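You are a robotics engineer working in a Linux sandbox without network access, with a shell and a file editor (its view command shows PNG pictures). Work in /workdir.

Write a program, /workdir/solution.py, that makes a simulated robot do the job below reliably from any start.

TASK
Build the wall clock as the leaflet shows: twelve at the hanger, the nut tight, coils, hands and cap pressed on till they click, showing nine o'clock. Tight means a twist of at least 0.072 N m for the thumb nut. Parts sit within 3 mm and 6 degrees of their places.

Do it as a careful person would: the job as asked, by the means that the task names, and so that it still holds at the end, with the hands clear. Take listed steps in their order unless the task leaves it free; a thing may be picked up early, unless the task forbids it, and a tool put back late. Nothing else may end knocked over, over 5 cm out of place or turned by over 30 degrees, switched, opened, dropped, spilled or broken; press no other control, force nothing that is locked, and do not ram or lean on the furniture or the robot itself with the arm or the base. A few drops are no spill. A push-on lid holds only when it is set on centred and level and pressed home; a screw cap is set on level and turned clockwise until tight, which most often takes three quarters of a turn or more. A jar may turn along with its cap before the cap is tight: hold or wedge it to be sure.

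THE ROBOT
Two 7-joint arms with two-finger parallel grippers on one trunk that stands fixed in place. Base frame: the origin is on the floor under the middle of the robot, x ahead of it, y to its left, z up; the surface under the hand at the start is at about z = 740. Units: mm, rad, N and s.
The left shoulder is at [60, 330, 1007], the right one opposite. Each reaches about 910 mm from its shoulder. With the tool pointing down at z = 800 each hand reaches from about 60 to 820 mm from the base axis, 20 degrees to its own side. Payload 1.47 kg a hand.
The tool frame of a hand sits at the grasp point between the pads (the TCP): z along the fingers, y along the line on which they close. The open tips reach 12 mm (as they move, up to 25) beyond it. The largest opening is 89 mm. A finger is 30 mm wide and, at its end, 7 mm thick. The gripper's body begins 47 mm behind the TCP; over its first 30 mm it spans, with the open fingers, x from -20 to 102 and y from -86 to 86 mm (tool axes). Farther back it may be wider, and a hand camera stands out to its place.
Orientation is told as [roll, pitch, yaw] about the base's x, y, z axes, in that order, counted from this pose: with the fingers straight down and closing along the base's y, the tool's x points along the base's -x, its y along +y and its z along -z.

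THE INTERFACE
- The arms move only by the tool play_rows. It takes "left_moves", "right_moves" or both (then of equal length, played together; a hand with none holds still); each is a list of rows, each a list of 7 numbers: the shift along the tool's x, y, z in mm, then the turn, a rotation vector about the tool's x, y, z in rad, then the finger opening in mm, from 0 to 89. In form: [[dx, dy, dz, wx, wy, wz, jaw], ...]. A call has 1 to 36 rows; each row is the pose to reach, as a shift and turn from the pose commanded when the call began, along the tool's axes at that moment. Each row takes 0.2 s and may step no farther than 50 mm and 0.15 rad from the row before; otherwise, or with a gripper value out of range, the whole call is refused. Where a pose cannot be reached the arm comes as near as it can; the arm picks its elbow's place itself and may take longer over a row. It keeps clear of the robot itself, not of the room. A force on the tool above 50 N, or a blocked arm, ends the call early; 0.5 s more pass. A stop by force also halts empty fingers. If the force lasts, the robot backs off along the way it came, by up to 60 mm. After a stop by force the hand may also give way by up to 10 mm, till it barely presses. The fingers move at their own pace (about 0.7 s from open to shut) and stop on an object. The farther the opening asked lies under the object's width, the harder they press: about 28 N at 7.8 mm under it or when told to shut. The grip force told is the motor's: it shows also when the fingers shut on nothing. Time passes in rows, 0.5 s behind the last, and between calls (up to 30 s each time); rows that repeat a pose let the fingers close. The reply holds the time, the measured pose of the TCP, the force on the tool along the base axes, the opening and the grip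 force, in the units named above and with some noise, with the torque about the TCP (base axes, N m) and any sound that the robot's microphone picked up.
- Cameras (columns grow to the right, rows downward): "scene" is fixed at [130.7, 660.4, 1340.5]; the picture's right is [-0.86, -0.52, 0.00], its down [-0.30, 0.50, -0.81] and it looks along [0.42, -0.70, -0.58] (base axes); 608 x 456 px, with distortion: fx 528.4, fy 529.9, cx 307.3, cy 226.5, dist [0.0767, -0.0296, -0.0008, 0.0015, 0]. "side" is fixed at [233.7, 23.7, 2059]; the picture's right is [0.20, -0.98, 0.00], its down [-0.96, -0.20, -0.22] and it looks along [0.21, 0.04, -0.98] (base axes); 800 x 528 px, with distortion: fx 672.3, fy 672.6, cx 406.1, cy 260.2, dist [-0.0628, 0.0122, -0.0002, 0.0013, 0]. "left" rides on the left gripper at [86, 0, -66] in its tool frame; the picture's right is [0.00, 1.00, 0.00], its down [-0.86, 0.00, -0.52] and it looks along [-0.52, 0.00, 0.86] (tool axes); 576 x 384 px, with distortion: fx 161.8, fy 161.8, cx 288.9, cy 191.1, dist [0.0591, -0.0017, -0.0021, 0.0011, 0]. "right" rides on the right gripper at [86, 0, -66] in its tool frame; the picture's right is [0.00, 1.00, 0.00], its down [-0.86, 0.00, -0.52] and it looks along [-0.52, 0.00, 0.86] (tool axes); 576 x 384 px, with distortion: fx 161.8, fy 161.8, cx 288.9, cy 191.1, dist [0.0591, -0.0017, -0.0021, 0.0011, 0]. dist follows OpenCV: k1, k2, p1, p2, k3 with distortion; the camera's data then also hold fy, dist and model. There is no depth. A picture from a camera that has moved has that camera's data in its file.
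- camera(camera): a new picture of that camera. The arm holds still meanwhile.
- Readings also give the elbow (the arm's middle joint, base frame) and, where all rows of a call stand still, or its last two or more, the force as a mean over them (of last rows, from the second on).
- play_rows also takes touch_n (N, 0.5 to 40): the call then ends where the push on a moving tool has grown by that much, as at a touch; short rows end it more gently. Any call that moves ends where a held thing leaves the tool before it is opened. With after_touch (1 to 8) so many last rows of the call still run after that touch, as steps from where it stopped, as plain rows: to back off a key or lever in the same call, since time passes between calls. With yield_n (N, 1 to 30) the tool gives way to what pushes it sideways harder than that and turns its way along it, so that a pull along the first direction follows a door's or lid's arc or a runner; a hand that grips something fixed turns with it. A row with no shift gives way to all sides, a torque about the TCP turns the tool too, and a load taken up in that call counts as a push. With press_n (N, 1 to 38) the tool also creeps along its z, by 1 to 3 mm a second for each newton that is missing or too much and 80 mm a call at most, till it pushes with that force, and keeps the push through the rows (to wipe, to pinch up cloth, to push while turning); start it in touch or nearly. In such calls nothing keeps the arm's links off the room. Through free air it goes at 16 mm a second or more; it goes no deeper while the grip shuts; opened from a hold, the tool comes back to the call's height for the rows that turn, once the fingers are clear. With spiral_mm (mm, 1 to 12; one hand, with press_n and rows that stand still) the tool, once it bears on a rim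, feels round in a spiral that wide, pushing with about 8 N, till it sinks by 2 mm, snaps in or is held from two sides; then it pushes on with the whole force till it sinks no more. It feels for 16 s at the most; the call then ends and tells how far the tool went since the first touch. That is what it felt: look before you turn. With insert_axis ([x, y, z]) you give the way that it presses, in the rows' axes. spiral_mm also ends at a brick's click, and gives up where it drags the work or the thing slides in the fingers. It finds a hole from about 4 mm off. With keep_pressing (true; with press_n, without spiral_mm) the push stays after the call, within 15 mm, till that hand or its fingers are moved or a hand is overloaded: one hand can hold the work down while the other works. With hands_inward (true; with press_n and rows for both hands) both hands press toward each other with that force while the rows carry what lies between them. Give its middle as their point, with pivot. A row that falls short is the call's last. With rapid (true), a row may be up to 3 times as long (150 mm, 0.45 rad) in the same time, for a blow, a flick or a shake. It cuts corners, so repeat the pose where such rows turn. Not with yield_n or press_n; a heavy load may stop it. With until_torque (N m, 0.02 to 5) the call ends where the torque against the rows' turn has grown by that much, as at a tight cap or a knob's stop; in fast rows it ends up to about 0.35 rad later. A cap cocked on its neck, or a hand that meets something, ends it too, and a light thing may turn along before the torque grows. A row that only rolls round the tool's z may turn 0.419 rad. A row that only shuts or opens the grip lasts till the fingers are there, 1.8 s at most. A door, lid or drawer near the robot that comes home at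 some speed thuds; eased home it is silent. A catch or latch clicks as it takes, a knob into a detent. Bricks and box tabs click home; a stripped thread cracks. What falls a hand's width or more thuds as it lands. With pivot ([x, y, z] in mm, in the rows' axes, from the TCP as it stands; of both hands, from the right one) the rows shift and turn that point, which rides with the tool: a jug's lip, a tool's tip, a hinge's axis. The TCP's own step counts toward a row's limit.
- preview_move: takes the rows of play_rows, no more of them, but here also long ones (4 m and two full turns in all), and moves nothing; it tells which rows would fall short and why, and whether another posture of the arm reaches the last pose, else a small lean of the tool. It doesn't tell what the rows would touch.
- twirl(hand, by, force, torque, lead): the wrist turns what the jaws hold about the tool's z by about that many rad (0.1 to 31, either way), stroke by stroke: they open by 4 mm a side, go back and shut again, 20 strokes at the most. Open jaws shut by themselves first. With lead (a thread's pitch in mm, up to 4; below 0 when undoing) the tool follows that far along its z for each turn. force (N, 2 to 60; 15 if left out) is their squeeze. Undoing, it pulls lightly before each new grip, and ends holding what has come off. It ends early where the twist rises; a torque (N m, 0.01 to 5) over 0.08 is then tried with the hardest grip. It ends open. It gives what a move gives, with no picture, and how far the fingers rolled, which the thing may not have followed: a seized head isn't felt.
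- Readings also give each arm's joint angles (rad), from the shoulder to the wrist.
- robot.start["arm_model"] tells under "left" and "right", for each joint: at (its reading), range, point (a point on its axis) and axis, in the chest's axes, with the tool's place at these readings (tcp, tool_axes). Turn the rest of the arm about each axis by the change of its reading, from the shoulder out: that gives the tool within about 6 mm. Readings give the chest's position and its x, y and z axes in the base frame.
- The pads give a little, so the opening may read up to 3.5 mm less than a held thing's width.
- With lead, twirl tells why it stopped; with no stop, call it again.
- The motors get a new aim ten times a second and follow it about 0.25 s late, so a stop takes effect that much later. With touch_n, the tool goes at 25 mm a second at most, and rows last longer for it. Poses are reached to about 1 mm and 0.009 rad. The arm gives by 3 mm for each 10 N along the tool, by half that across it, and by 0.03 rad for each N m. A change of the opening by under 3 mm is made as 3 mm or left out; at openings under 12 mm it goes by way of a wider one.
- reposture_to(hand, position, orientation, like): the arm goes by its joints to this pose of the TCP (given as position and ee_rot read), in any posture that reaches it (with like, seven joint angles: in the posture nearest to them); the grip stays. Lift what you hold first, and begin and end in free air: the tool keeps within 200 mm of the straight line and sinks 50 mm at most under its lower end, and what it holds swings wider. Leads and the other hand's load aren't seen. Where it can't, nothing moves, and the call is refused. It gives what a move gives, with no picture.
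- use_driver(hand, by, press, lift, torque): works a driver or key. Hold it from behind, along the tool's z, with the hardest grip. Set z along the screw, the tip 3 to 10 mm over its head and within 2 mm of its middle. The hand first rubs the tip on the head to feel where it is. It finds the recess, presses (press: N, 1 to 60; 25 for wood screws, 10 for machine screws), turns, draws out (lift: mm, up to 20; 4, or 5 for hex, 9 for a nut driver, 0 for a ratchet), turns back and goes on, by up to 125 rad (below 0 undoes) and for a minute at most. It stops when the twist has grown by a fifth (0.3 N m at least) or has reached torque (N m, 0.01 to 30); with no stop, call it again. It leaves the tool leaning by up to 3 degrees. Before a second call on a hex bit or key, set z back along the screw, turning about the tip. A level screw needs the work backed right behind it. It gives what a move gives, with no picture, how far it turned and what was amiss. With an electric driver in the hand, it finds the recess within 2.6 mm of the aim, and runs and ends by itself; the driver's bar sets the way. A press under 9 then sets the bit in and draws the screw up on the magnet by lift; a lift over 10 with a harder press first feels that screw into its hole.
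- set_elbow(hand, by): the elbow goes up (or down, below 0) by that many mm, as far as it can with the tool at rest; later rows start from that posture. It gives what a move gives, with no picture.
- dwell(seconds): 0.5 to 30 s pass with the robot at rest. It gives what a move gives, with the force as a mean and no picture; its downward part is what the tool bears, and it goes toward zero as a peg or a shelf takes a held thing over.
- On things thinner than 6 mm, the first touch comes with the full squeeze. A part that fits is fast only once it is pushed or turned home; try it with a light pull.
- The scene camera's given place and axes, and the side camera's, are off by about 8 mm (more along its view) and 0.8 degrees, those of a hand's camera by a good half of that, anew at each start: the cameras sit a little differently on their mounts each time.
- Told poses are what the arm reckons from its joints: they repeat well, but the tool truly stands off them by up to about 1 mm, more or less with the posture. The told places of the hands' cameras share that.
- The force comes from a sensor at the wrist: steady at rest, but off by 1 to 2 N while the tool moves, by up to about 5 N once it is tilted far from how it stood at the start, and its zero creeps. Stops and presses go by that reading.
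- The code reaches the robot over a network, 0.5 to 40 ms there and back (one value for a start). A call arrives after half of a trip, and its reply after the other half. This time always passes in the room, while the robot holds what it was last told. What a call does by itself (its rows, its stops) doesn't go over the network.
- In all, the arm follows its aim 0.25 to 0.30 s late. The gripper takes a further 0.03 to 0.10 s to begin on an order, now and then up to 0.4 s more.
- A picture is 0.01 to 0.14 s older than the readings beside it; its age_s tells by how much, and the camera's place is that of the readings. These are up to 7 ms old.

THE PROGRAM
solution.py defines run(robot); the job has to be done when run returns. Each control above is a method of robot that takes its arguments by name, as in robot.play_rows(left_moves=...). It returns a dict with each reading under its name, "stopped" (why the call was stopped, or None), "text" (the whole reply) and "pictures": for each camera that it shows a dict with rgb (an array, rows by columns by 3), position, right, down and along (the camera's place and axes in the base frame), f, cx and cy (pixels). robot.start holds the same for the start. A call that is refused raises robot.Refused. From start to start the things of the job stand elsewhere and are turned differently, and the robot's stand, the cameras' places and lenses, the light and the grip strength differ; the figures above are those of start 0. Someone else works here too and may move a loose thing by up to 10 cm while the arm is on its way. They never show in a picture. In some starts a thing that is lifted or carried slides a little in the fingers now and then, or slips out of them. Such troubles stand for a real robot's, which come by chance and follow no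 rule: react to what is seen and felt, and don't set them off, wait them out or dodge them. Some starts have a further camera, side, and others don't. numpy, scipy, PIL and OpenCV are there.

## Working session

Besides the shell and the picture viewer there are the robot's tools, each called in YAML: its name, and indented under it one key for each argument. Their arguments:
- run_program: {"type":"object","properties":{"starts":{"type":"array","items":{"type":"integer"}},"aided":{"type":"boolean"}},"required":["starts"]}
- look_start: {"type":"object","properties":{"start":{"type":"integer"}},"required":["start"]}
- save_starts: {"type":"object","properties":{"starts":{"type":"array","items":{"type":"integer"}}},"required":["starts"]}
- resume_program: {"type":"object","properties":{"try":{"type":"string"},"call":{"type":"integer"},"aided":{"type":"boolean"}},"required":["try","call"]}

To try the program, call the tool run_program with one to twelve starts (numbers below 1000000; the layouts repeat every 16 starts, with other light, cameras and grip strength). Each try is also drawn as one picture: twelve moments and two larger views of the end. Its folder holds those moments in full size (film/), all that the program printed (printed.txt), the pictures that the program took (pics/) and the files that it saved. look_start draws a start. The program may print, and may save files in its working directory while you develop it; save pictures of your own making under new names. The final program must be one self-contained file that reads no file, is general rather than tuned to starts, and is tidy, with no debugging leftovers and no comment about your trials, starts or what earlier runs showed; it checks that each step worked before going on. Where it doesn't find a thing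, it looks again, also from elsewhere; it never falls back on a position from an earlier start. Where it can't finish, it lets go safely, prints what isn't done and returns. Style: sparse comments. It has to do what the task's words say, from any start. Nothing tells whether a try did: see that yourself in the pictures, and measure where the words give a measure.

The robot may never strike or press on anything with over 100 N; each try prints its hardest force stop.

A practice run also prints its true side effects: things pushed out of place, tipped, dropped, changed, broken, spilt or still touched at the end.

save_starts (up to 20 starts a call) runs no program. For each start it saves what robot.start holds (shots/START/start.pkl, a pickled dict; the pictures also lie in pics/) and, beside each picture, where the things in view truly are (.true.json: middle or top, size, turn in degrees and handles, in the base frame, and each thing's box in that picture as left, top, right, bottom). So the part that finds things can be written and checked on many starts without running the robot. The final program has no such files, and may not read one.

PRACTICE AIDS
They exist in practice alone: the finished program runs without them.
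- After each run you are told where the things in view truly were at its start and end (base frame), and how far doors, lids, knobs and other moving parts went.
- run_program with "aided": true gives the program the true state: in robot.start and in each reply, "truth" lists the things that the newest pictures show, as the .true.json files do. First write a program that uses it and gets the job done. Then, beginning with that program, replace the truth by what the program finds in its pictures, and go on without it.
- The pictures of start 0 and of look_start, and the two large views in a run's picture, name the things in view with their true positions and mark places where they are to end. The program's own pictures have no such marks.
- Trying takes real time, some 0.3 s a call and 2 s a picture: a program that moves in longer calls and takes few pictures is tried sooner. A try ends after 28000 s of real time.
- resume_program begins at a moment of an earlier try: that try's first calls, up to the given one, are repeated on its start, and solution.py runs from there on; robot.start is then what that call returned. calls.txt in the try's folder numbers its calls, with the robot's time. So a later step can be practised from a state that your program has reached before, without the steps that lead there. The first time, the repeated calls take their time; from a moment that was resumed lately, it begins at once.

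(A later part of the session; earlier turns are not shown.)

```bash
cd /workdir && cat p6_bench.py
```

```text
CASE_FLOOR, FACE_SEAT = 8.0, 24.0
CASE_PLACE, NEST_PLACE = vec(-35, 0, 0), vec(0, 195, 10)
STANDS = ([box((x - 5, x + 5), (143, 247), (0, 10), 50) for x in (-40, 40)] + [Tube(76, 0, CASE_FLOOR, at=CASE_PLACE[:2])]
          + [Tube(7, 0, high, at=(x, side * y)) for x, y, high in ((-100.5, 51.5, 17), (7, 71.5, 17), (57, 17, 26)) for side in (1, -1)]
          + [Tube(3, 0, 5, at=(-105, -245))])
BACKDROP = [box((0, 500), (-700, 700), (-100, 700), 999)]
SIDE_WALL = [box((-700, 700), (-900, -610), (-20, 900), 999)]


@lru_cache(64)
def hand_points(jaw, closed, spare):
    """Points on the gripper in its tool frame, and the room that each needs."""
    half, tip = jaw / 2, tip_depth(closed)
    blocks = [((-15, 15), (half, half + 7 + spare), (tip - 11, tip), 5, 1.0),
              ((-15, 15), (half, half + 14), (tip - 40, tip - 13), 10, 2 + spare / 2),
              ((-18, 18), (half, half + 25), (-47, tip - 40), 15, 6),
              ((-20, 20), (0, 86), (-77, -47), 15, 8),
              ((35, 102), (0, 30), (-85, -47), 17, 8),
              ((0, 0), (0, 0), (-250, -100), 38, 50)]
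    rows = []
    for *spans, gap, need in blocks:
        ticks = [np.linspace(low, high, 1 + math.ceil((high - low) / gap)) for low, high in spans]
        rows += [(x, side * y, z, need) for x in ticks[0] for y in ticks[1] for z in ticks[2] for side in (1, -1)]
    rows = np.array(rows)
    return rows[:, :3], rows[:, 3]


class Bench:
    """What is known to stand on the table."""

    def __init__(self):
        self.board = self.case = self.face = self.movement = None
        self.movement_in = self.face_on = False
        self.spots, self.snags = [], []

    def level_at(self, points):
        on_board = self.board.distance(points * vec(1, 1, 0) + (BOARD_TOP - 6) * UP) < 0
        inside = FACE_SEAT + 4 if self.face_on else CASE_FLOOR
        return np.where(apart(points, self.case.p) < 78, BOARD_TOP + inside, np.where(on_board, BOARD_TOP, TABLE))

    def surroundings(self):
        board = self.board
        leaflet = Body("leaflet", board.world(vec(182, 0, -12)), board.axes @ spin([0, rad(28), 0]), BACKDROP)
        return [Body("stands", board.p, board.axes, STANDS + SIDE_WALL), leaflet]

    def big_things(self):
        return [thing for thing in (self.case, self.face, self.movement) if thing]

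    def screens(self, place):
        """What may hide a part at this place from a camera."""
        return [self.board] + [thing for thing in (self.case, self.face) if apart(thing.p, place) < 130]

    def peaks(self):
        return np.vstack([np.zeros((0, 3))] + [thing.skin() for thing in self.big_things()])

    def other_spots(self, body):
        return [spot for spot in self.spots if not body or body.distance(spot.p + np.outer((4, 16, 28), UP)).min() > 7]

    def support(self, points, things=None):
        """The distance from each point to the table, the board and what is fixed there, and to these things."""
        room = points[:, 2] - TABLE
        for body in (self.board, *self.surroundings()):
            room = np.minimum(room, body.distance(points))
        for body in (self.case, self.face) if things is None else things:
            near = np.linalg.norm(points - body.p, axis=-1) < (80 if body.kind == "spot" else 170)
            if near.any():
                room[near] = np.minimum(room[near], body.distance(points[near]))
        return room

    def room(self, points, without=None):
        parts = [spot for spot in self.other_spots(without) if min(spot.unlike.values()) < 2.4]
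        return self.support(points, [thing for thing in self.big_things() if thing is not without] + parts)

    def hand_fits(self, p, axes, jaw, closed, spare, without=None, margin=0.0):
        if any(np.linalg.norm(p - place) < 5 and abs(axes[:, 1] @ closing) > 0.8 for place, closing in self.snags):
            return False
        points, needs = hand_points(jaw, closed, spare)
        points, needs = p + points @ axes.T, needs + margin
        return bool((points[:, 2] - self.level_at(points) >= needs).all() and (self.room(points, without) >= needs).all())

    def arm_fits(self, arm, p, axes):
        q = arm.chain.posture(p, axes)
        if q is None or arm.chain.posture(p + 45 * UP, axes) is None or any(np.abs(q - bad).max() < 0.35 for bad in arm.balked):
            return False
        joints = arm.chain.forward(q)[0]
        links = joints[4] + np.linspace(0, 1, 4)[:, None] * (joints[3] - joints[4])
        return self.room(links).min() > 68

    def vantage(self, arm, target, azimuth, farther=1.0):
        """A pose whose camera looks at the target from that side, as low and near as the room allows."""
        sight = spin([0, rad(-10), 0]) @ LENS_AXES[:, 2]
        choices = [tool_axes(azimuth + rad(turn), rad(tilt)) for turn in range(0, 360, 15) for tilt in (-25, -12, 0, 15, 30)]
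        for slant, distance in ((48, 105), (38, 125), (45, 160), (22, 135), (25, 175), (40, 220), (10, 200)):
            way = leaning(azimuth, rad(slant))[:, 2]
            for axes in sorted(choices, key=lambda axes: axes @ sight @ way):
                if axes @ sight @ way > -math.cos(rad(27)):
                    break
                p = target + farther * distance * way - axes @ LENS_PLACE
                if self.hand_fits(p - 10 * UP, axes, 89, arm.jaw, 4, margin=8) and self.arm_fits(arm, p, axes):
                    return p, axes
        return None

    def stages(self, arms, size):
        """Free places where a part can be laid down and taken again, the best first."""
        local = vec(*[(x, y, 0) for x in range(-230, 111, 15) for y in range(-280, 101, 15)])
        rim = np.minimum(140 - np.abs(local[:, 0]), 280 - np.abs(local[:, 1]))
        places = self.board.world(local)
        places[:, 2] = self.level_at(places)
        things = self.big_things() + self.surroundings() + self.spots
        free = np.min([apart(places, self.case.p) - 90] + [body.distance(places + 3 * UP) for body in things], 0)
        reach = np.array([apart(places, arm.shoulder) for arm in arms])
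        usable = (np.minimum(free, np.abs(rim)) > size + 4) & (reach.min(0) > 330) & (reach.max(0) < 690)
        merit = (np.minimum(free, size + 35) + np.minimum(np.abs(rim), size + 20) - 15 * (rim < 0)
                 - 0.4 * np.maximum(reach.max(0) - 640, 0) - 0.03 * apart(places, arms[-1].p))
        chosen = []
        for place in places[usable][np.argsort(-merit[usable])]:
            if all(apart(place, other) > 28 for other in chosen):
                chosen.append(place)
        return chosen[:8]


# The width between the pads, the point of the part that lies between them, and how far the tips reach below it.
GRIPS = {"movement": (8.0, vec(0, 0, 23.5), 5.5), "coil": (21.0, vec(0, 0, 4), 1.0), "nut": (21.6, vec(0, 0, 3.8), 2.0),
         "hour": (13.8, vec(0, 0, 3.4), 1.4), "minute": (11.8, vec(0, 0, 3.4), 1.0), "cap": (12.8, vec(0, 0, 5), 3.4)}
BOX_GRIP, EDGE_GRIP = (55.5, vec(-8, 0, 7.5), 3.0), (6.5, vec(0, 0, 3.2), 3.0)
# Where there is no room for those: the coil's pearl, and a clock hand's pointer.
SLIM_GRIPS = {"coil": [(9.0, vec(0, 0, 11.9), 2.0)], "hour": [(4.6, vec(21, 0, 1.7), 0.5)],
              "minute": [(4.5, vec(along, 0, 1.7), 0.5) for along in (21, 35)]}
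LAY_AXES = np.array([tool_axes(0, rad(tilt)) for tilt in range(-30, 71, 5)]
                    + [spin(vec(rad(roll), 0, 0)) @ tool_axes(0) for roll in (40, -40)])


def on_edge(body):
    return body.kind in POINTING and abs(body.axes[2, 1]) > 0.85


def grip_of(body):
    """The movement is taken by its bushing and a clock hand across its hub, unless they have fallen over."""
    if body.kind == "movement" and body.tilt > rad(45):
        return BOX_GRIP
    return EDGE_GRIP if on_edge(body) else GRIPS[body.kind]


class Grasp:
    def __init__(self, body, axes, across, depth, spare, grip=None):
        self.width, self.point, _ = grip or grip_of(body)
        self.body, self.axes, self.spare, self.jaw = body, axes, spare, self.width + 6 + 1.5 * spare
        self.p = body.world(self.point) - axes @ vec(across, 0, tip_depth(self.width) - depth)
        self.held = body.within(self.p, axes)

    def fits(self, bench):
        clear = self.held.distance(hand_points(self.jaw, self.width, 0)[0]).min() > 0.8
        return clear and bench.hand_fits(self.p, self.axes, self.jaw, self.width, self.spare, self.body)


def tool_for(held, goal):
    """The tool's pose that brings the held part to the goal's."""
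    tool = goal.axes @ held.axes.T
    return goal.p - tool @ held.p, tool


def closing_lines(body):
    flat = [heading(rad(angle)) for angle in range(0, 180, 15)]
    if grip_of(body) is BOX_GRIP:
        lines = list(body.axes.T[:2])
    elif body.kind in POINTING:
        lines = [body.axes[:, 1 + on_edge(body)]]
        if 0.15 < abs(lines[0][2]) < 0.55:
            lines.append(unit(lines[0] * vec(1, 1, 0)))
    elif body.tilt < LEVEL or body.tilt > math.pi - LEVEL:
        lines = flat
    else:
        lines = [spin(body.axes[:, 2] * rad(turn)) @ unit(np.cross(body.axes[:, 2], UP)) for turn in (0, 20, -20, 40, -40)]
        lines += flat[::2] if body.kind == "cap" else []
    return lines + [-one for one in lines]


def pitched(closing, tilt):
    down = unit(closing * closing[2] - UP)
    return np.c_[np.cross(closing, down), closing, down] @ spin([0, tilt, 0])


def lay_costs(held, width):
    """For each way to hold the tool: how badly the part would be laid down, and how far it would fall."""
    ups = LAY_AXES[:, 2]
    corners = vec(*itertools.product((15, -15), (width / 2 + 13, -width / 2 - 13), [tip_depth(width)]))
    lean, slant = np.degrees(np.arccos(np.clip([ups @ held.axes[:, 2], -ups[:, 2]], -1, 1)))
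    fall = np.maximum((held.skin() @ ups.T).min(0) - (corners @ ups.T).min(0) + 1.2, 0)
    too_far = np.maximum(fall - (4 if held.kind == "cap" else 8), 0)
    if held.kind in POINTING:
        rising = ups @ held.axes[:, 0]
        lean = np.where(rising < -0.9, 70 + lean / 4, lean + 90 * (rising > 0.7))
    return lean + 30 * (lean > 35) + 1.5 * fall + 20 * too_far + 0.1 * slant, fall


def plan_fitting(bench, arm, body, goals):
    """An upright grasp with which the arm can take the part and bring it to one of the goals."""
    if body.tilt > LEVEL:
        return None
    outward, pointing = bearing(body.p - arm.shoulder), 3 * (body.kind in POINTING)
    choices = [pitched(closing, 0) for closing in closing_lines(body)]
    choices.sort(key=lambda axes: abs(wrap(bearing(axes[:, 0]) - outward)) - pointing * axes[:, 0] @ body.axes[:, 0])
    choices = [axes for axes in choices if bench.arm_fits(arm, Grasp(body, axes, 0, 2, 1).p, axes)]
    acrosses = {"nut": (0,), "coil": (8.5, -8.5)}.get(body.kind, (0, 7.5, -7.5))
    for spare, across, axes in itertools.product((4, 1), acrosses, choices):
        squared = Body(body.kind, body.p, spin(UP * bearing(axes[:, 0]))) if body.kind in ROUND else body
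        grasp = Grasp(squared, axes, across, grip_of(body)[2], spare)
        if grasp.fits(bench) and seat_for(bench, arm, grasp.held, goals, body):
            return grasp
    return None


def seat_for(bench, arm, held, goals, without=None):
    """Of the poses in which the part may end, the one that is handiest for the arm."""
    poses = [(*tool_for(held, goal), goal) for goal in goals]
    poses.sort(key=lambda pose: abs(wrap(bearing(pose[1][:, 0]) - bearing(pose[0] - arm.shoulder))))
    width = GRIPS[held.kind][0]
    for p, axes, goal in poses:
        if bench.hand_fits(p, axes, width + 6, width, 0, without, -0.5) and bench.arm_fits(arm, p, axes):
            return goal
    return None


def plan_ferry(bench, arms, body):
    """The arm and grasp that take the part up so that it can be laid down as upright as possible."""
    options, lines, usual = [], closing_lines(body), grip_of(body)
    ways = [(0, usual, line) for line in lines] + [(40, grip, line) for grip in SLIM_GRIPS.get(body.kind, ()) for line in lines]
    if body.kind in POINTING and not on_edge(body):
        ways += [(40, usual, spin(body.axes[:, 2] * rad(turn)) @ line) for line in lines for turn in (25, -25, 50, -50, 90)]
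    for (dearer, grip, closing), tilt in itertools.product(ways, (0, 15, -15, 30, -30, 45, 60, 70)):
        axes, askew = pitched(closing, rad(tilt)), math.degrees(math.asin(abs(closing[2])))
        able = [arm for arm in arms if askew < 45 and bench.arm_fits(arm, Grasp(body, axes, 0, -2, 1, grip).p, axes)]
        for arm, across, depth in itertools.product(able, (0, 4, -4, 7, -7, 10, -10, 11.5, -11.5), (-1, 0.5, 2, 3.5, 5, 7, 9)):
            grasp = Grasp(body, axes, across, depth, 1, grip)
            cost = dearer + lay_costs(grasp.held, grasp.width)[0].min() + 0.15 * abs(tilt) + 0.4 * askew + 0.3 * abs(across)
            cost += 5 * (arm.side == "right") - depth + 5 * max(0, 3.5 - min(depth, 15 - abs(across)))
            options += [(cost + more, arm, axes, across, depth, spare, grip) for spare, more in ((4, 0), (1, 8), (-1.5, 60))]
    for _, arm, *choice in sorted(options, key=lambda option: option[0]):
        grasp = Grasp(body, *choice)
        if grasp.fits(bench):
            return arm, grasp
    return None


def toppling(body):
    """The way that the hub of a clock hand on its tip has to go, so that the hand then falls right side up."""
    if body.kind not in POINTING or body.axes[2, 0] > -0.7:
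        return 0 * UP
    length = np.linalg.norm(body.skin() - body.p, axis=1).max()
    return length * (body.axes[:, 0] + 0.68 * unit(body.axes[:, 2] * vec(-1, -1, 0)) + 0.73 * UP)


def plan_laying(bench, arm, stages):
    """The tool's pose that lays the held part on a free place."""
    held, width = arm.held, arm.held_width
    costs, falls = lay_costs(held, width)
    for k in np.argsort(costs):
        for stage, turn in itertools.product(stages, (0, 30, -30, 60, -60, 90, -90, 120, -120, 150, -150)):
            axes = spin(UP * (bearing(stage - arm.shoulder) + rad(turn))) @ LAY_AXES[k]
            p = stage - axes @ held.middle
            p[2] = stage[2] + falls[k] - (held.skin() @ axes[2]).min()
            ends = p, p + toppling(held.riding(p, axes))
            if all(bench.hand_fits(end, axes, width + 10, width, 1) and bench.arm_fits(arm, end, axes) for end in ends):
                return p, axes
    return None


def plan_feeling(bench, arms, cap):
    """The arm, and the poses in which its shut finger tips would touch the ground under the cap and beside it."""
    level = bench.level_at(cap.middle)
    under = vec(*cap.middle[:2], level + tip_depth(4))
    for arm, turn, side in itertools.product(arms, (0, 45, -45, 90, -90, 135, -135), (1, -1)):
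        axes = tool_axes(bearing(under - arm.shoulder) + rad(turn))
        beside = under + 26 * side * axes[:, 1]
        if (bench.level_at(beside + grid(12, 6)) == level).all() and all(
                bench.hand_fits(p, axes, 4, 4, 2, cap) and bench.arm_fits(arm, p, axes) for p in (under + 10 * UP, beside + 1.5 * UP)):
            return arm, (under, beside), axes
    return None


def plan_rolling(bench, arms, cap):
    """The arm, and the line along which its finger tips roll the round cap over onto its foot."""
    if cap.kind != "cap" or cap.tilt < LEVEL:
        return None
    way, length, level = unit(cap.axes[:, 2] * vec(-1, -1, 0)), 6.3 * cap.tilt, bench.level_at(cap.middle)
    track = vec(*cap.middle[:2], level + 12) + np.linspace(0, length + 8, 6)[:, None] * way
    if (bench.level_at(track[:, None] + grid(3, 3)) != level).any() or bench.room(track, cap).min() < 7:
        return None
    start = vec(*(cap.middle - way * length / 2)[:2], level + 9.6 + tip_depth(4))
    line = start + np.linspace(0, 2 * length, 17)[:, None] * way
    for arm, side in itertools.product(arms, (1, -1)):
        axes = tool_axes(bearing(side * way))
        if all(bench.hand_fits(p, axes, 4, 4, 1, cap) and bench.arm_fits(arm, p, axes) for p in line[::4]):
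            return arm, line, axes
    return None


def plan_pinch(bench, arm, goal):
    """A pinch on the face's rim that the arm can make where the face lies and where it is to go."""
    face = bench.face
    for angle, side in itertools.product((90, 70, 110, 45, 135, -90, -70, -110, -45, -135, 180, 0), (1, -1)):
        outward = face.axes @ heading(rad(angle))
        axes = np.c_[side * np.cross(outward, face.axes[:, 2]), -side * outward, -face.axes[:, 2]]
        p = face.p + 76 * outward + (5.2 + tip_depth(8)) * face.axes[:, 2]
        poses = (p, axes), tool_for(face.within(p, axes), goal)
        if all(bench.hand_fits(*pose, 26, 8, 1, face) and bench.arm_fits(arm, *pose) for pose in poses):
            return p, axes
    raise Trouble("the fingers can't get at the face")
```

```bash
cd /workdir && cat p7_job.py
```

```text
PARKED = {"left": vec(300, 380, 1000), "right": vec(300, -330, 1000)}
OVERVIEW = ((610, 260), (610, 20), (490, -130), (470, 90), (490, 330))
SURVEY = {"right": ((-145, -330), (-5, -200), (35, -330)), "left": ((5, 90), (-205, -20), (-205, -220), (100, -60))}
FARTHER_SURVEY = {"right": ((-250, -420), (-60, -120)), "left": ((-190, 190), (60, 260), (-150, 400), (50, 420))}
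# Over the face's underside: where a part's foot ends, and how much higher it may stand once it has found its post.
SEATS = {"coil": (4, 3.0), "nut": (4, 6.8), "hour": (13, 3.0), "minute": (20.5, 3.5), "cap": (28.4, 2.5)}
# For a push with the finger tips: their opening, and the height of the part.
PUSHES = {"coil": (2, 16.4), "hour": (7.5, 6.8), "minute": (5.5, 6.7), "cap": (2, 11.5)}
SHAFT_PLACE = (CASE_FLOOR - FACE_SEAT) * UP


class Job:
    def __init__(self, robot):
        self.robot, self.bench = robot, Bench()
        self.arms = self.left, self.right = Arm(robot, "left"), Arm(robot, "right")
        self.busy, self.offered, self.nut_top, self.misses = None, False, UP, []

    def go(self, arm, p, axes, jaw=None):
        if self.busy not in (None, arm):
            self.park(self.busy)
        self.busy = arm
        arm.travel(p, axes, self.bench.peaks(), jaw)

    def park(self, arm):
        arm.travel(PARKED[arm.side], tool_axes(0), self.bench.peaks())

    def nearer(self, place):
        left, right = (apart(place, arm.shoulder) for arm in self.arms)
        return self.left if left < max(700, right + 20) else self.right

    def look_around(self, arm, target, count, offset=0.0, farther=1.0):
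        outward = bearing(target - arm.shoulder)
        sides = outward + (np.arange(count) + 0.5 + offset) * 2 * math.pi / count - math.pi
        poses = [pose for pose in (self.bench.vantage(arm, target, side, farther) for side in sides) if pose]
        poses.sort(key=lambda pose: wrap(bearing(pose[1][:, 0]) - outward), reverse=wrap(bearing(arm.axes[:, 0]) - outward) > 0)
        views = []
        for p, axes in poses if len(poses) > 1 else ():
            self.go(arm, p, axes, 89)
            views.append(arm.look())
        return views

    def look_down(self, arm, eye, azimuth, tilt=0.0):
        for turn in (0, 30, -30, 60, -60, 100, -100):
            axes = tool_axes(azimuth + rad(turn), tilt)
            if arm.chain.posture(eye - axes @ LENS_PLACE, axes) is not None:
                self.go(arm, eye - axes @ LENS_PLACE, axes, 89)
                return [arm.look()]
        return []

    def prepare(self):
        for arm in self.arms[::-1]:
            arm.reposture(PARKED[arm.side], tool_axes(0), arm.chain.posture(PARKED[arm.side], tool_axes(0)))
        views = self.overview()
        for arm, aside in ((self.right, -440), (self.left, 380)):
            self.go(arm, vec(500, self.bench.board.p[1] + aside, 830), tool_axes(0), 89)
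            arm.finger_views = [arm.look()]
            arm.grip(30)
            arm.finger_views.append(arm.look())
            arm.grip(89)
            arm.mount = calibrate(arm.mount, arm.finger_views)
        for view in views:
            view.set_mount(self.left.mount)
        read_overview(self.bench, views)
        self.sight_face(recalibrate=True)
        self.survey()
        return True

    def overview(self, least=2, ignored=()):
        views = []
        for count, (x, y) in enumerate(OVERVIEW, 1):
            views += self.look_down(self.left, vec(x, y, 1080), 0, rad(35))
            if count >= least and read_overview(self.bench, views, ignored):
                return views
        raise Trouble("the work board, the case or the face isn't in sight")

    def survey(self, wide=False):
        views = []
        for arm in self.arms if self.busy is self.left else self.arms[::-1]:
            for x, y in SURVEY[arm.side] + FARTHER_SURVEY[arm.side] * wide:
                views += self.look_down(arm, self.bench.board.world(vec(x, y, 200)), rad(70 if arm is self.left else -80))
        read_survey(self.bench, views)

    def confirm(self, body, least):
        if body.score < least:
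            self.overview()
            raise Trouble(f"the {NAMES[body.kind]} isn't where it was seen")

    def sight_face(self, recalibrate=False):
        arm, face = self.left, self.bench.face
        views = self.look_around(arm, face.world(4 * UP), 4, farther=1.25)
        dial = find_dial(face, views) if views else Body("dial", face.p)
        self.confirm(dial, 0.28)
        if recalibrate and dial.tilt < rad(3):
            level = min((TABLE, BOARD_TOP, BOARD_TOP + NEST_PLACE[2]), key=lambda level: abs(level - dial.p[2]))
            dial = Body("dial", vec(*dial.p[:2], level), spin(UP * dial.yaw))
            arm.mount = calibrate(arm.mount, arm.finger_views, dial, views)
            fit(dial, views, (1.5, 1, 0.8))
        face.p, face.axes = dial.p, dial.axes

    def sight_case(self):
        case, others = self.bench.case, [self.bench.movement] if self.bench.movement else []
        views = self.look_around(self.left, case.p + 20 * UP, 4, farther=1.15)
        self.confirm(fit(slide(case, views, grid(8, 1), others), views, freedom=FLAT, others=others), 0.2)
        return views

    def sight_post(self, pin):
        """Measures where the clock stands, from around one of its pins or else its shaft."""
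        clock = self.bench.face
        views = self.look_around(self.left, clock.world(22 * UP if pin is None else pin + 8 * UP), 3)
        self.confirm(fit(slide(clock, views, grid(5, 1)), views, (2.5, 1.5, 1), FLAT), 0.2)
        return Body("shaft", clock.world(SHAFT_PLACE)) if pin is None else Body("pin", clock.world(pin)), views

    def leads(self, kind, sweep):
        """Places where such a part may lie; those that have led to nothing come last."""
        if kind == "movement":
            return [self.bench.movement.middle] if self.bench.movement else []

        def doubt(spot):
            return spot.unlike[kind] + 2 * sum(missed == kind and apart(spot.p, place) < 15 for missed, place in self.misses)

        likely = sorted((spot for spot in self.bench.spots if spot.unlike[kind] < 4 + 1.5 * sweep), key=doubt)
        return [spot.p for spot in likely[:1 + 2 * sweep]]

    def find(self, kind):
        for sweep in range(4):
            if sweep and kind == "movement":
                self.overview(len(OVERVIEW), [place for missed, place in self.misses if missed == kind and sweep == 2])
            elif sweep:
                self.survey(wide=sweep > 1)
            for place in self.leads(kind, sweep):
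                body = self.examine(kind, place)
                if body:
                    return body
                self.misses.append((kind, place))
        raise Unfinished(f"no {NAMES[kind]} was found")

    def examine(self, kind, place):
        bench, arm, views = self.bench, self.nearer(place), []
        for count, offset, sure in ((4, 0.0, 1.0 if kind == "cap" else 0.46), (3, 0.2, 0.0)):
            target = vec(*place[:2], bench.level_at(place) + 5)
            views += self.look_around(arm, target, count, offset, 1.3 if kind == "movement" else 1.0)
            places = views and ([place] if kind == "movement" else update_spots(bench, views, kind, place))
            if not places:
                return None
            poses = next(filter(None, (identify(bench, kind, place, views) for place in places)), None)
            place = poses[0].middle if poses else places[0]
            if poses and poses[0].score > sure:
                if kind == "movement":
                    bench.movement = poses[0]
                return self.feel_cap(poses) if kind == "cap" and poses[0].tilt < rad(100) else poses[0]
        return None

    def feel_cap(self, poses):
        """A cap that lies aslant looks much like an upright one, but stands higher."""
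        plan = plan_feeling(self.bench, self.arms, poses[0])
        if not plan:
            return poses[0]
        arm, places, axes = plan
        self.go(arm, places[0] + 20 * UP, axes, 4)
        heights = []
        for place in places:
            arm.move(place + 20 * UP, step=10)
            heights.append(arm.lower(place - 2 * UP, 17, 2.5))
            arm.move(place + 20 * UP, step=6)
        height = heights[0] - heights[1]
        if not 8.5 < height < 15:
            raise Trouble("the cap isn't felt where it was seen")
        return next(pose for pose in poses if (pose.tilt < LEVEL) == (height < 11.25))

    def seize(self, arm, body, p, axes, jaw, width):
        """Comes down on the part, looking once more that it is still there, and shuts the fingers."""
        closing, name = axes[:, 1], NAMES[body.kind]
        rise = unit(UP - closing * closing[2])
        self.go(arm, p + (36 if body.kind == "movement" else 24) * rise, axes, jaw)
        check = fit(body.copy(), [arm.look()], (2, 1.2, 0.8), SHIFTS[:2])
        if check.score < (0.1 if body.kind == "cap" else 0.2) or np.linalg.norm(check.p - body.p) > 2.5:
            raise Trouble(f"the {name} has moved")
        if arm.lower(p) > 2.5:
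            self.bench.snags.append((p, closing))
            raise Trouble(f"something is in the way of the fingers at the {name}")
        if arm.stopped:
            arm.move(arm.p + 0.7 * rise)
        arm.grip(0)
        if abs(arm.width - width) > 2.5:
            arm.grip(jaw)
            raise Trouble(f"the grip missed the {name}")
        arm.held, arm.held_width = body.within(arm.p, arm.axes), arm.width
        return rise

    def grasp(self, arm, grasp):
        rise = self.seize(arm, grasp.body, grasp.p, grasp.axes, grasp.jaw, grasp.width)
        arm.held.p[1] -= arm.held.world(grasp.point)[1]
        self.bench.spots = self.bench.other_spots(grasp.body)
        if grasp.body is self.bench.movement:
            self.bench.movement = None
        return rise

    def take(self, arm, grasp):
        rise = self.grasp(arm, grasp)
        arm.move(arm.aim + 20 * rise, step=8)

    def release(self, arm, opening=6.0):
        body, arm.held = arm.carried, None
        arm.grip(arm.width + opening)
        arm.move(arm.aim + 45 * UP, step=12)
        return body

    def nest(self, yaw):
        return Body("dial", self.bench.board.world(NEST_PLACE), spin(UP * yaw))

    def laying_pose(self, arm):
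        bench, kind = self.bench, arm.held.kind
        if kind == "dial":
            return tool_for(arm.held, self.nest(arm.carried.yaw))
        stages = bench.stages((self.left, arm), {"movement": 42, "minute": 30, "hour": 22}.get(kind, 12))
        pose = plan_laying(bench, arm, sorted(stages, key=lambda stage: apart(stage, arm.carried.middle) < 25))
        if pose is None:
            raise Unfinished(f"there is no room to lay down the {NAMES[kind]}")
        return pose

    def lay_down(self, arm):
        """Where the part touches down too early, something may lie there, so another place is tried."""
        for last in (arm.held.kind == "dial", True):
            p, axes = self.laying_pose(arm)
            self.go(arm, p + 26 * UP, axes)
            if arm.lower(p - 0.5 * UP, 22, 3) < 6 or last:
                break
            self.bench.spots.append(Spot(vec(*arm.carried.middle[:2], self.bench.level_at(arm.carried.middle))))
            arm.move(p + 40 * UP, step=10)
        way = toppling(arm.carried) * vec(1, 1, 0)
        if way.any():
            rows = straight((arm.aim, axes), (arm.aim + way, axes), 1.7)[:34]
            arm.play(rows[:1] * 2 + rows, press_n=4.0, insert_axis=(-arm.aim_axes[2]).tolist())
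        self.expect(self.release(arm, 10))

    def expect(self, body):
        """Notes about where a part that has left the fingers lies."""
        bench, place = self.bench, vec(*body.middle[:2], self.bench.level_at(body.middle))
        if body.kind == "dial":
            bench.face = Body("face", body.p, body.axes)
        elif body.kind == "movement":
            bench.movement = rough_movement(place)
        else:
            bench.spots.append(Spot(place, LOOKS[body.kind]))
        if body.kind == "nut":
            self.nut_top = body.axes[:, 2]

    def roll(self, cap, arm, line, axes):
        self.go(arm, line[0] + 14 * UP, axes, 4)
        down, up = (np.outer(heights, UP) for heights in ((10, 7, 5, 3.5, 2, 1, 0), (0, 1, 2, 4, 8, 16, 30)))
        arm.play([(p, axes) for p in (*(line[0] + down), *line, *(line[-1] + up))], touch_n=14.0)
        self.bench.spots = self.bench.other_spots(cap)
        self.expect(Body("cap", line.mean(0) + (line[-1] - line[0]) / 4))

    def ferry(self, body, arm, grasp):
        self.take(arm, grasp)
        self.lay_down(arm)

    def fetch(self, kind, goals, body=None):
        """Ends with the part upright in the left hand, after laying it over and nearer as often as need be."""
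        for _ in range(7):
            body = body or self.find(kind)
            body = topped(body, self.nut_top) if kind == "nut" else body
            grasp = plan_fitting(self.bench, self.left, body, goals)
            if grasp:
                return self.take(self.left, grasp)
            self.shift(body)
            body = None
        raise Trouble(f"the {NAMES[kind]} won't lie upright")

    def shift(self, body):
        """A shadow next to the part can pass for a neighbour, so in the second round the fingers rely on touch there."""
        for _ in range(2):
            for plan, act in ((plan_rolling, self.roll), (plan_ferry, self.ferry)):
                way = plan(self.bench, self.arms, body)
                if way:
                    return act(body, *way)
            self.bench.spots = [Spot(spot.p) if apart(spot.p, body.p) < 45 else spot for spot in self.bench.spots]
        self.misses.append((body.kind, body.middle))
        raise Trouble(f"the fingers can't get at the {NAMES[body.kind]}")

    def hover(self, goal, height):
        """Brings the held part over its place and makes sure of how it lies in the fingers."""
        arm, self.offered = self.left, True
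        p, axes = tool_for(arm.held, goal)
        self.go(arm, p + height * UP, axes)
        arm.held = held_as_seen(arm.carried, arm.look()).within(arm.p, arm.axes)
        p, axes = tool_for(arm.held, goal)
        arm.move(p + height * UP, axes)
        return p

    def ease_in(self, p, play, slow):
        """Lowers the held part; where it stands on the top of its post, it feels round lightly till it slips on."""
        arm = self.left
        for tried, radius in enumerate((1.0, 1.0, 2.0, 2.0, None)):
            if arm.lower(p - 1.5 * UP, slow, 3.0) - 1.5 < play + 0.3 * tried:
                return
            if radius:
                level = vec(*p[:2], arm.p[2])
                rows = [level + radius * share * heading(18 * share) for share in np.sqrt(np.linspace(0, 1, 33))] + [level] * 2
                arm.play([(row, arm.aim_axes) for row in rows], press_n=3.0)
                p = vec(*arm.p[:2], p[2])
        raise Trouble(f"the {NAMES[arm.held.kind]} doesn't go on")

    def fit_movement(self):
        bench, views = self.bench, self.sight_case()
        goal = Body("movement", bench.case.p + CASE_FLOOR * UP, bench.case.axes)
        if bench.movement_in:
            bench.movement = seen = fit(goal.copy(), views, others=[bench.case])
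            if seen.score > 0.3 and np.linalg.norm(seen.p - goal.p) < 2.5 and seen.tilt < rad(3):
                return True
            bench.movement_in = False
            self.overview()
        self.fetch("movement", [goal])
        self.ease_in(self.hover(goal, 26), 2.0, 20)
        self.release(self.left, 10)
        bench.movement, bench.movement_in = goal, True
        return False

    def carry_face(self, goal):
        arm, face = self.left, self.bench.face
        self.seize(arm, Body("dial", face.p, face.axes), *plan_pinch(self.bench, arm, goal), 26, 8)
        arm.move(arm.aim + 40 * UP, step=8)
        self.ease_in(self.hover(goal, 46), 2.5, 18)
        self.expect(self.release(arm, 10))

    def fit_face(self):
        bench = self.bench
        self.sight_face()
        face, seat = bench.face, bench.case.p + FACE_SEAT * UP
        if apart(face.p, seat) > 165:
            if not self.offered or self.fit_movement():
                self.carry_face(Body("dial", vec(*bench.movement.p[:2], seat[2]), bench.case.axes))
            return False
        level = abs(face.p[2] - seat[2]) < 2 and face.tilt < rad(1.5)
        if not (level and apart(face.p, seat) < 5 and abs(wrap(face.yaw - bench.case.yaw)) < rad(6)):
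            self.carry_face(self.nest(face.yaw))
            return False
        posts = [Body("pin", pin) for pin in PINS] + [Body("shaft", SHAFT_PLACE)]
        bench.face = Body("face", vec(*face.p[:2], seat[2]), spin(UP * face.yaw), face.solids + posts)
        bench.movement, bench.face_on = None, True
        return True

    def fit_small(self, kind, pin=None):
        bench, arm, clock = self.bench, self.left, self.bench.face
        post, views = self.sight_post(pin)
        level = clock.p[2] + SEATS[kind][0]
        mounted = on_post(kind, vec(*post.p[:2], level), views, clock) if self.offered else None
        if not mounted:
            arm.fastened = False
            fit(slide(post, views, grid(1.5, 0.25), [clock]), views, (1.2, 0.8, 0.8), SHIFTS[:2], [clock])
        seat = vec(*(mounted or post).p[:2], level)
        yaws = clock.yaw + (vec(POINTING[kind]) if kind in POINTING else np.radians(np.arange(0, 360, 15)))
        goals = [Body(kind, seat, spin(UP * yaw)) for yaw in yaws]
        if arm.fastened and (kind not in POINTING or abs(wrap(mounted.yaw - yaws[0])) < rad(3.5)):
            clock.solids = clock.solids + [Body(kind, seat, mounted.axes).within(clock.p, clock.axes)]
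            bench.spots = bench.other_spots(mounted)
            return True
        if mounted and (arm.fastened or kind == "nut" and self.nut_top[2] > 0):
            self.turn_in_place(mounted, goals)
        else:
            self.fetch(kind, goals, mounted)
            self.put_on(goals, (9.6 if pin is not None else 32.4) - SEATS[kind][0])
        return False

    def put_on(self, goals, post_height):
        arm, kind = self.left, self.left.held.kind
        goal = seat_for(self.bench, arm, arm.held, goals)
        if goal is None:
            raise Trouble(f"the {NAMES[kind]} lies awkwardly in the fingers")
        p = self.hover(goal, post_height + 8)
        self.ease_in(p, SEATS[kind][1], 40)
        if kind == "nut" and arm.p[2] - p[2] < 2.5:
            arm.held = topped(arm.carried, -UP).within(arm.p, arm.axes)
            raise Trouble("the nut slides over the thread, so it is upside down")
        if kind == "nut":
            return self.screw_down(p)
        if not arm.fastened:
            arm.press(22.0)
        self.release(arm)
        if not arm.fastened:
            self.push_home(goal)

    def push_home(self, goal):
        arm, (jaw, height) = self.left, PUSHES[goal.kind]
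        p = goal.p + (height + tip_depth(jaw)) * UP
        arm.move(p + 20 * UP, jaw=jaw, step=10, hold=4)
        if arm.lower(p - UP, 10) < 5.5:
            arm.press(32.0)
        arm.move(arm.aim + 40 * UP, step=12)

    def screw_down(self, seated):
        """A nut that only spins and never meets a stop isn't on the thread, so it is upside down."""
        arm = self.left
        axes, arm.held, told = arm.aim_axes, None, ""
        for _ in range(7):
            told += arm.read(self.robot.twirl(hand=arm.side, by=9.6, force=20.0, torque=0.1, lead=0.8))
            arm.grip(33)
            if arm.fastened:
                break
            arm.move(seated + 1.2 * UP, axes, step=2)
        self.nut_top = UP if "stopped" in told else -UP
        arm.move(arm.aim + 45 * UP, step=12)

    def turn_in_place(self, mounted, goals):
        """Tightens a nut that sits loose on the thread, or sets a clock hand that has clicked on askew."""
        arm, grasp = self.left, plan_fitting(self.bench, self.left, mounted, goals)
        if not grasp:
            raise Trouble(f"the fingers can't get at the {NAMES[mounted.kind]}")
        self.grasp(arm, grasp)
        if mounted.kind == "nut":
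            return self.screw_down(tool_for(arm.held, Body("nut", goals[0].p, mounted.axes))[0])
        arm.move(*tool_for(arm.held, Body(mounted.kind, arm.carried.p, goals[0].axes)), hold=2, until_torque=0.3)
        self.release(arm)

    def recover(self):
        """Lays down what is still held, notes where a lost part fell, and lifts the hand clear."""
        arm, held = self.busy, self.busy and self.busy.held
        if held:
            arm.held = None
            arm.grip(0)
            peaks = self.bench.peaks()
            at_post = (peaks[apart(peaks, arm.p) < 25, 2] > arm.p[2] - 26).any()
            if not arm.fastened and arm.width > (arm.held_width - 2.5 if at_post else 1.2):
                arm.held, arm.held_width = held, arm.width
            else:
                self.expect(held.riding(arm.p, arm.axes))
                arm.grip(arm.width + 8)
        if arm and arm.aim[2] < 880:
            arm.move(arm.aim + 40 * UP, step=10)
        if held and arm.held:
            self.lay_down(arm)
        elif held and held.kind in ("dial", "movement"):
            self.overview(len(OVERVIEW))

    def attempt(self, step, *arguments):
        """A step looks whether its part is in place, and tries to put it there if not."""
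        self.offered = self.left.fastened = troubled = False
        self.left.balked, self.right.balked, self.bench.snags = [], [], []
        for _ in range(14):
            try:
                if troubled:
                    self.recover()
                troubled = False
                if step(*arguments):
                    return
            except (Trouble, self.robot.Refused) as trouble:
                print("Once more, as", trouble)
                troubled = True
        raise Unfinished("it went wrong too often")

    def finish(self):
        for arm in self.arms:
            if arm.held:
                arm.held = None
                arm.lower(vec(*arm.aim[:2], TABLE + 20), 60, 3)
                arm.grip(arm.width + 10)
                arm.move(arm.aim + 45 * UP, step=12)
        if self.busy:
            with contextlib.suppress(Trouble, self.robot.Refused):
                self.park(self.busy)


def run(robot):
    job = Job(robot)
    steps = [("finding the parts", job.prepare), ("movement", job.fit_movement), ("face", job.fit_face)]
    steps += [("coil", job.fit_small, "coil", pin) for pin in PINS]
    steps += [(NAMES[kind], job.fit_small, kind) for kind in ("nut", "hour", "minute", "cap")]
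    try:
        while steps:
            job.attempt(*steps[0][1:])
            steps.pop(0)
        print("The clock is built.")
    except Unfinished as reason:
        print(f"Stopped, as {reason}. Not done:", ", ".join(step[0] for step in steps))
    job.finish()
```

```bash
cd /workdir && ./lg.sh 028_start8 255 270 400; cat lg.sh; cat ev.sh; cat dev2.py | head -80
```

```text
255 left=(3, [0.0, 0.0, 0.0, 0.0, 0.0, 0.0, 0.0]) -> 669.9 [418.6, -32.4, 766.2] [-0.019, -0.002, 2.642] [0.4, 0.1, 0.8] [-0.03, 0.08, -0.01] 12.1 28.0 []
   >>> seize left width 12.1 [0.1s]
256 left=(3, [-0.01, 0.0, -20.0, 0.0, 0.0, 0.0, 0.0]) -> 671.0 [418.0, -32.9, 785.8] [-0.019, -0.002, 2.642] [0.1, 0.0, 0.3] [-0.01, 0.04, -0.01] 12.1 27.9 []
   >>> plan_laying [397.5 -68.  790.6] z_axis [ 0.92  0.19 -0.34] -> minute p[415.3 -64.3 783.6] yaw -168.2 tilt 106 sc 0.00 | err [ 12.3 -41.7   1.4] T176 dyaw -140.2 [0.0s]
257 left=(28, [-1.32, 38.88, -75.25, 0.42, 1.16, -0.63, 0.0]) -> 677.1 [397.2, -67.7, 860.9] [-0.014, 1.222, -2.948] [0.9, -0.5, 0.7] [0.02, 0.15, 0.07] 12.1 27.6 []
258 left=(9, [0.0, 0.0, 0.0, 1.15, 0.01, -0.09, 0.0]) -> 680.2 [397.1, -68.4, 860.2] [-0.661, 1.244, -2.756] [0.5, -0.7, 0.1] [0.0, 0.02, 0.1] 12.1 28.1 ['left hand out of reach, approached as far as the arm can: row 7 (row 7: the arm would meet the other arm; short by 0.0 mm and 0.07 rad)']
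259 left=(11, [-20.84, 4.34, 5.57, 0.0, 0.0, 0.0, 0.0]) touch_n=4.0 -> 682.9 [397.5, -67.6, 839.0] [-0.662, 1.248, -2.756] [0.4, -0.8, 0.7] [-0.07, 0.05, 0.09] 12.1 27.4 []
   >>> lower short 0.80 foot [406.4 -51.1 833.8] F [ 0.4 -0.8  0.7] [0.0s]
   >>> MESS drop
260 left=(3, [0.0, 0.0, 0.0, 0.0, 0.0, 0.0, 32.1]) -> 684.3 [397.5, -67.6, 839.0] [-0.662, 1.248, -2.756] [0.3, -0.8, 0.8] [-0.08, 0.06, 0.09] 32.0 0.0 []
261 left=(4, [42.65, -8.82, -11.33, 0.0, 0.0, 0.0, 32.1]) -> 685.9 [397.5, -67.3, 883.7] [-0.662, 1.246, -2.754] [0.3, -0.8, 0.4] [-0.03, 0.03, 0.09] 32.0 0.1 []
262 left=(1, [0.0, 0.0, 0.0, 0.0, 0.0, 0.0, 32.1]) -> 686.6 [397.5, -67.5, 883.5] [-0.662, 1.248, -2.756] [0.3, -0.8, 0.4] [-0.02, 0.03, 0.09] 32.0 0.1 []
263 left=(24, [-86.91, 27.65, 17.43, 0.04, -1.75, -0.61, 89.0]) -> 688.0 [397.5, -67.5, 883.5] [-0.662, 1.248, -2.756] [0.5, -0.7, 0.6] [-0.06, 0.06, 0.1] 88.9 0.0 ['left hand out of reach, approached as far as the arm can: row 2 (row 2: the arm would meet the other arm; short by 9.0 mm and 0.14 rad)']
   >>> recover done [0.0s]
264 left=(1, [0.0, 0.0, 0.0, 0.0, 0.0, 0.0, 89.0]) -> 688.8 [397.5, -67.5, 883.5] [-0.662, 1.248, -2.756] [0.5, -0.7, 0.6] [-0.06, 0.05, 0.1] 88.9 0.0 []
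265 left=(24, [-94.35, 2.16, 8.57, -0.09, -1.76, -0.34, 89.0]) -> 689.7 [397.5, -67.5, 883.5] [-0.662, 1.248, -2.756] [0.4, -0.7, 0.5] [-0.04, 0.04, 0.1] 88.9 0.0 ['left hand out of reach, approached as far as the arm can: row 2 (row 2: the arm would meet the other arm; short by 10.0 mm and 0.14 rad)']
   >>> recover done [0.0s]
266 left=(1, [0.0, 0.0, 0.0, 0.0, 0.0, 0.0, 89.0]) -> 690.5 [397.5, -67.5, 883.5] [-0.662, 1.248, -2.756] [0.4, -0.6, 0.4] [-0.04, 0.04, 0.09] 88.9 0.1 []
267 left=(21, [-98.1, 21.45, 37.12, 0.16, -1.33, -0.55, 89.0]) -> 691.4 [397.5, -67.5, 883.5] [-0.662, 1.248, -2.756] [0.5, -0.7, 0.5] [-0.05, 0.04, 0.11] 88.9 0.1 ['left hand out of reach, approached as far as the arm can: row 2 (row 2: the arm would meet the other arm; short by 6.0 mm and 0.122 rad)']
   >>> recover done [0.0s]
268 left=(1, [0.0, 0.0, 0.0, 0.0, 0.0, 0.0, 89.0]) -> 692.2 [397.5, -67.5, 883.5] [-0.662, 1.248, -2.756] [0.6, -1.0, 0.5] [-0.04, 0.06, 0.14] 88.9 0.1 []
269 left=(23, [-73.53, 43.59, 35.46, 0.27, -1.51, -0.83, 89.0]) -> 693.1 [397.5, -67.5, 883.5] [-0.662, 1.248, -2.756] [0.4, -0.7, 0.5] [-0.05, 0.04, 0.1] 88.9 0.1 ['left hand out of reach, approached as far as the arm can: row 2 (row 2: the arm would meet the other arm; short by 6.0 mm and 0.14 rad)']
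   >>> recover done [0.0s]
270 left=(1, [0.0, 0.0, 0.0, 0.0, 0.0, 0.0, 89.0]) -> 693.9 [397.5, -67.5, 883.5] [-0.662, 1.248, -2.756] [0.6, -0.6, 0.4] [-0.04, 0.05, 0.11] 88.9 0.0 []
#!/bin/sh
# lg.sh RUN lo hi : raw log between calls
awk -v lo=$2 -v hi=$3 '{if ($1 ~ /^[0-9]+$/) n=$1; if (n>=lo && n<=hi) print}' /workdir/runs/$1/log.txt | sed 's/; the commanded pose now lies on the row.s line, as far along as the tool got//; s/the force on the tool changed by as much as was asked/TOUCH/; s/play_rows //' | cut -c1-${4:-230}
#!/bin/sh
# ev.sh RUN lo hi [pattern] [width]
awk -v lo=$2 -v hi=$3 '{if ($1 ~ /^#[0-9]+$/) n=substr($1,2)+0; if (n>=lo && n<=hi) print}' /workdir/runs/$1/out.txt | grep -E "${4:-.}" | sed -E 's/ \[[0-9.]+s\]$//; s/^ +//; s/ t[0-9]+ / /; s/\[ +/[/g; s/ +/ /g' | cut -c1-${5:-170}


import time as _time, traceback as _tb, functools as _ft
np.set_printoptions(precision=2, suppress=True, linewidth=200)
_G = {}
_KIND = {'coil': 'hour coil', 'nut': 'thumb nut', 'cap': 'pearl cap', 'hour': 'hour hand', 'minute': 'minute hand', 'movement': 'clock movement', 'dial': 'pink clock face', 'face': 'pink clock face', 'case': 'clock case', 'board': 'green work board'}
_CTR = {'coil': (0, 0, 8.2), 'nut': (0, 0, 4), 'cap': (0, 0, 5.7), 'hour': (12.5, 0, 3.5), 'minute': (20, 0, 3.5), 'movement': (-8, 0, 24.3), 'dial': (0, 0, 6.4), 'face': (0, 0, 6.4), 'case': (13, 0, 17), 'board': (0, 0, 5)}
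_YAW = {'hour': 180, 'minute': 90, 'movement': 90, 'dial': 90, 'face': 90}
def _say(*a):
    r = _G['r']; print('  #%d t%.0f' % (r.n, r.last.get('t', 0)), *a, flush=True); print('   >>>', *a, file=r.log, flush=True)
def _desc(b):
    if b is None: return 'None'
    s = '%s p%s yaw %.1f tilt %.0f sc %.2f' % (b.kind, b.p.round(1), math.degrees(b.yaw), math.degrees(b.tilt), b.score)
    ts = [t for t in _G['r'].truth.values() if t['name'] == _KIND.get(b.kind)]
    if ts:
        c = b.world(vec(*_CTR[b.kind])); t = min(ts, key=lambda t: np.linalg.norm(c - t['centre']))
        s += ' | err %s T%d' % ((c - t['centre']).round(1), t['tilt'])
        if b.kind in _YAW: s += ' dyaw %.1f' % wrap(math.degrees(b.yaw) - t['yaw'] - _YAW[b.kind], 360)
    return s
def _spy(owner, name, show, tag=True):
    f = owner[name] if isinstance(owner, dict) else getattr(owner, name)
    @_ft.wraps(f)
    def g(*a, **k):
        r = _G['r']; old = r.tag; t0 = _time.process_time()
        if tag: r.tag = (name, next((x if isinstance(x, str) else x.kind for x in a if isinstance(x, (str, Body))), ''), r.n)
        try: out = f(*a, **k)
        finally: r.tag = old
        if show:
            text = show(out, *a, **k)
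            if text: _say(name, text, '[%.1fs]' % (_time.process_time() - t0))
        return out
    if isinstance(owner, dict): owner[name] = g
    else: setattr(owner, name, g)
def _grasp(g): return 'None' if not g else 'az %.0f lean %.0f x_up %.2f pt %s jaw %.0f' % (math.degrees(bearing(g.axes[:, 0])), math.degrees(math.acos(-g.axes[2, 2] * .99999)), g.axes[2, 0], g.held.world(g.point).round(1), g.jaw)
def _state(j):
    _pickle.dump(dict(bench=_flat(j.bench), mounts={a.side: a.mount for a in (j.left, j.right)}), open('s%03d.pkl' % _G['r'].n, 'wb'))
def _flat(b):
    f = lambda x: None if x is None else (x.kind, x.p, x.axes, [f(s) for s in x.solids if isinstance(s, Body)])
    return dict(board=f(b.board), case=f(b.case), face=f(b.face), movement=f(b.movement), face_on=b.face_on, movement_in=b.movement_in, spots=[(s.p, 0, s.unlike) for s in b.spots])
_g = globals()
_spy(Job, 'overview', lambda o, j, *a: _state(j) or ' / '.join(_desc(b) for b in (j.bench.board, j.bench.case, j.bench.face, j.bench.movement)))
_spy(Job, 'prepare', lambda o, j: 'mounts %s %s' % (j.left.mount * [1, 1, 1, 100, 100, 100], j.right.mount * [1, 1, 1, 100, 100, 100]))
_spy(Job, 'survey', lambda o, j, **k: _state(j) or ' '.join('%s(%d,%d,%d|%.1f)' % (min(s.unlike, key=s.unlike.get), *s.p, min(s.unlike.values())) for s in j.bench.spots))
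_spy(Job, 'sight_face', lambda o, j, **k: _state(j) or _desc(j.bench.face))
_spy(Job, 'confirm', lambda o, j, b, l: '%s %.2f' % (b.kind, b.score), False)
_spy(Job, 'sight_case', lambda o, j: _state(j) or _desc(j.bench.case))
_spy(Job, 'sight_post', lambda o, j, *a: _state(j) or '%s clock %s' % (_desc(o[0]), _desc(j.bench.face)))
_spy(Job, 'examine', lambda o, j, k, p: _state(j) or '%s at %s -> %s' % (k, p.round(), _desc(o)))
_spy(_g, 'locate', lambda o, *a: _desc(o[0]), False)
_spy(Job, 'feel_cap', lambda o, j, ps: '%s <- tilt %.0f' % (_desc(o), math.degrees(ps[0].tilt)))
_spy(_g, 'on_post', lambda o, k, s, *a: '%s off %s' % (_desc(o), o and (o.p - s).round(1)), False)
_spy(_g, 'plan_fitting', lambda o, *a: _grasp(o), False)
_spy(_g, 'plan_ferry', lambda o, *a: '%s %s' % (o and o[0].side, _grasp(o and o[1])), False)
_spy(_g, 'plan_laying', lambda o, b, a, s: 'None' if o is None else '%s z_axis %s -> %s' % (o[0].round(1), o[1][:, 2], _desc(a.held.riding(*o))), False)
_spy(_g, 'held_as_seen', lambda o, b, v: 'expected %s seen %s' % (b.p.round(1), _desc(o)), False)
_spy(Job, 'seize', lambda o, j, a, *r: '%s width %.1f' % (a.side, a.width))
_spy(Job, 'hover', lambda o, j, *a: _state(j) or '%s' % o.round(1))
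_spy(Job, 'ease_in', lambda o, j, p, *a: 'off %s' % (j.left.p - p).round(1))
_spy(Job, 'push_home', lambda o, j, g: 'fastened %s' % j.left.fastened)
_spy(Job, 'screw_down', lambda o, j, g: 'fastened %s' % j.left.fastened)
_spy(Job, 'turn_in_place', lambda o, j, *a: 'done')
_spy(Job, 'roll', lambda o, j, c, a, l, x: '%s %s -> %s stopped %s' % (a.side, l[0].round(1), l[-1].round(1), a.stopped))
_spy(Job, 'recover', lambda o, j: 'done')
_spy(Job, 'fit_movement', lambda o, j: '%s %s' % (o, _desc(j.bench.movement)), False)
_spy(Arm, 'press', lambda o, a, f: '%s fastened %s foot %s F %s' % (f, a.fastened, a.held and a.carried.p.round(1), a.force), False)
_spy(Arm, 'lower', lambda o, a, p, *r, **k: (a.held or a.width < 6) and 'short %.2f foot %s F %s' % (o, a.held and a.carried.p.round(1), a.force), False)
_fit0 = fit
def fit(body, views, *a, **k):
    p0 = body.p.copy(); out = _fit0(body, views, *a, **k)
    if len(views) == 1: _say('  fit1', out.kind, 'shift', (out.p - p0).round(1), 'tool', (views[0].tool.T @ (out.p - p0)).round(1), 'sc %.2f' % out.score)
    return out
_run0 = run
def run(robot):
    _G['r'] = robot
    import builtins, sys
    keep = open('out.txt', 'w')
    def tee(*a, file=None, flush=False):
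        builtins.print(*a, file=file or keep, flush=True)
        if file is None and not str(a[0]).startswith('  #'): builtins.print('#%d' % robot.n, *a)
    _g['print'] = tee
```

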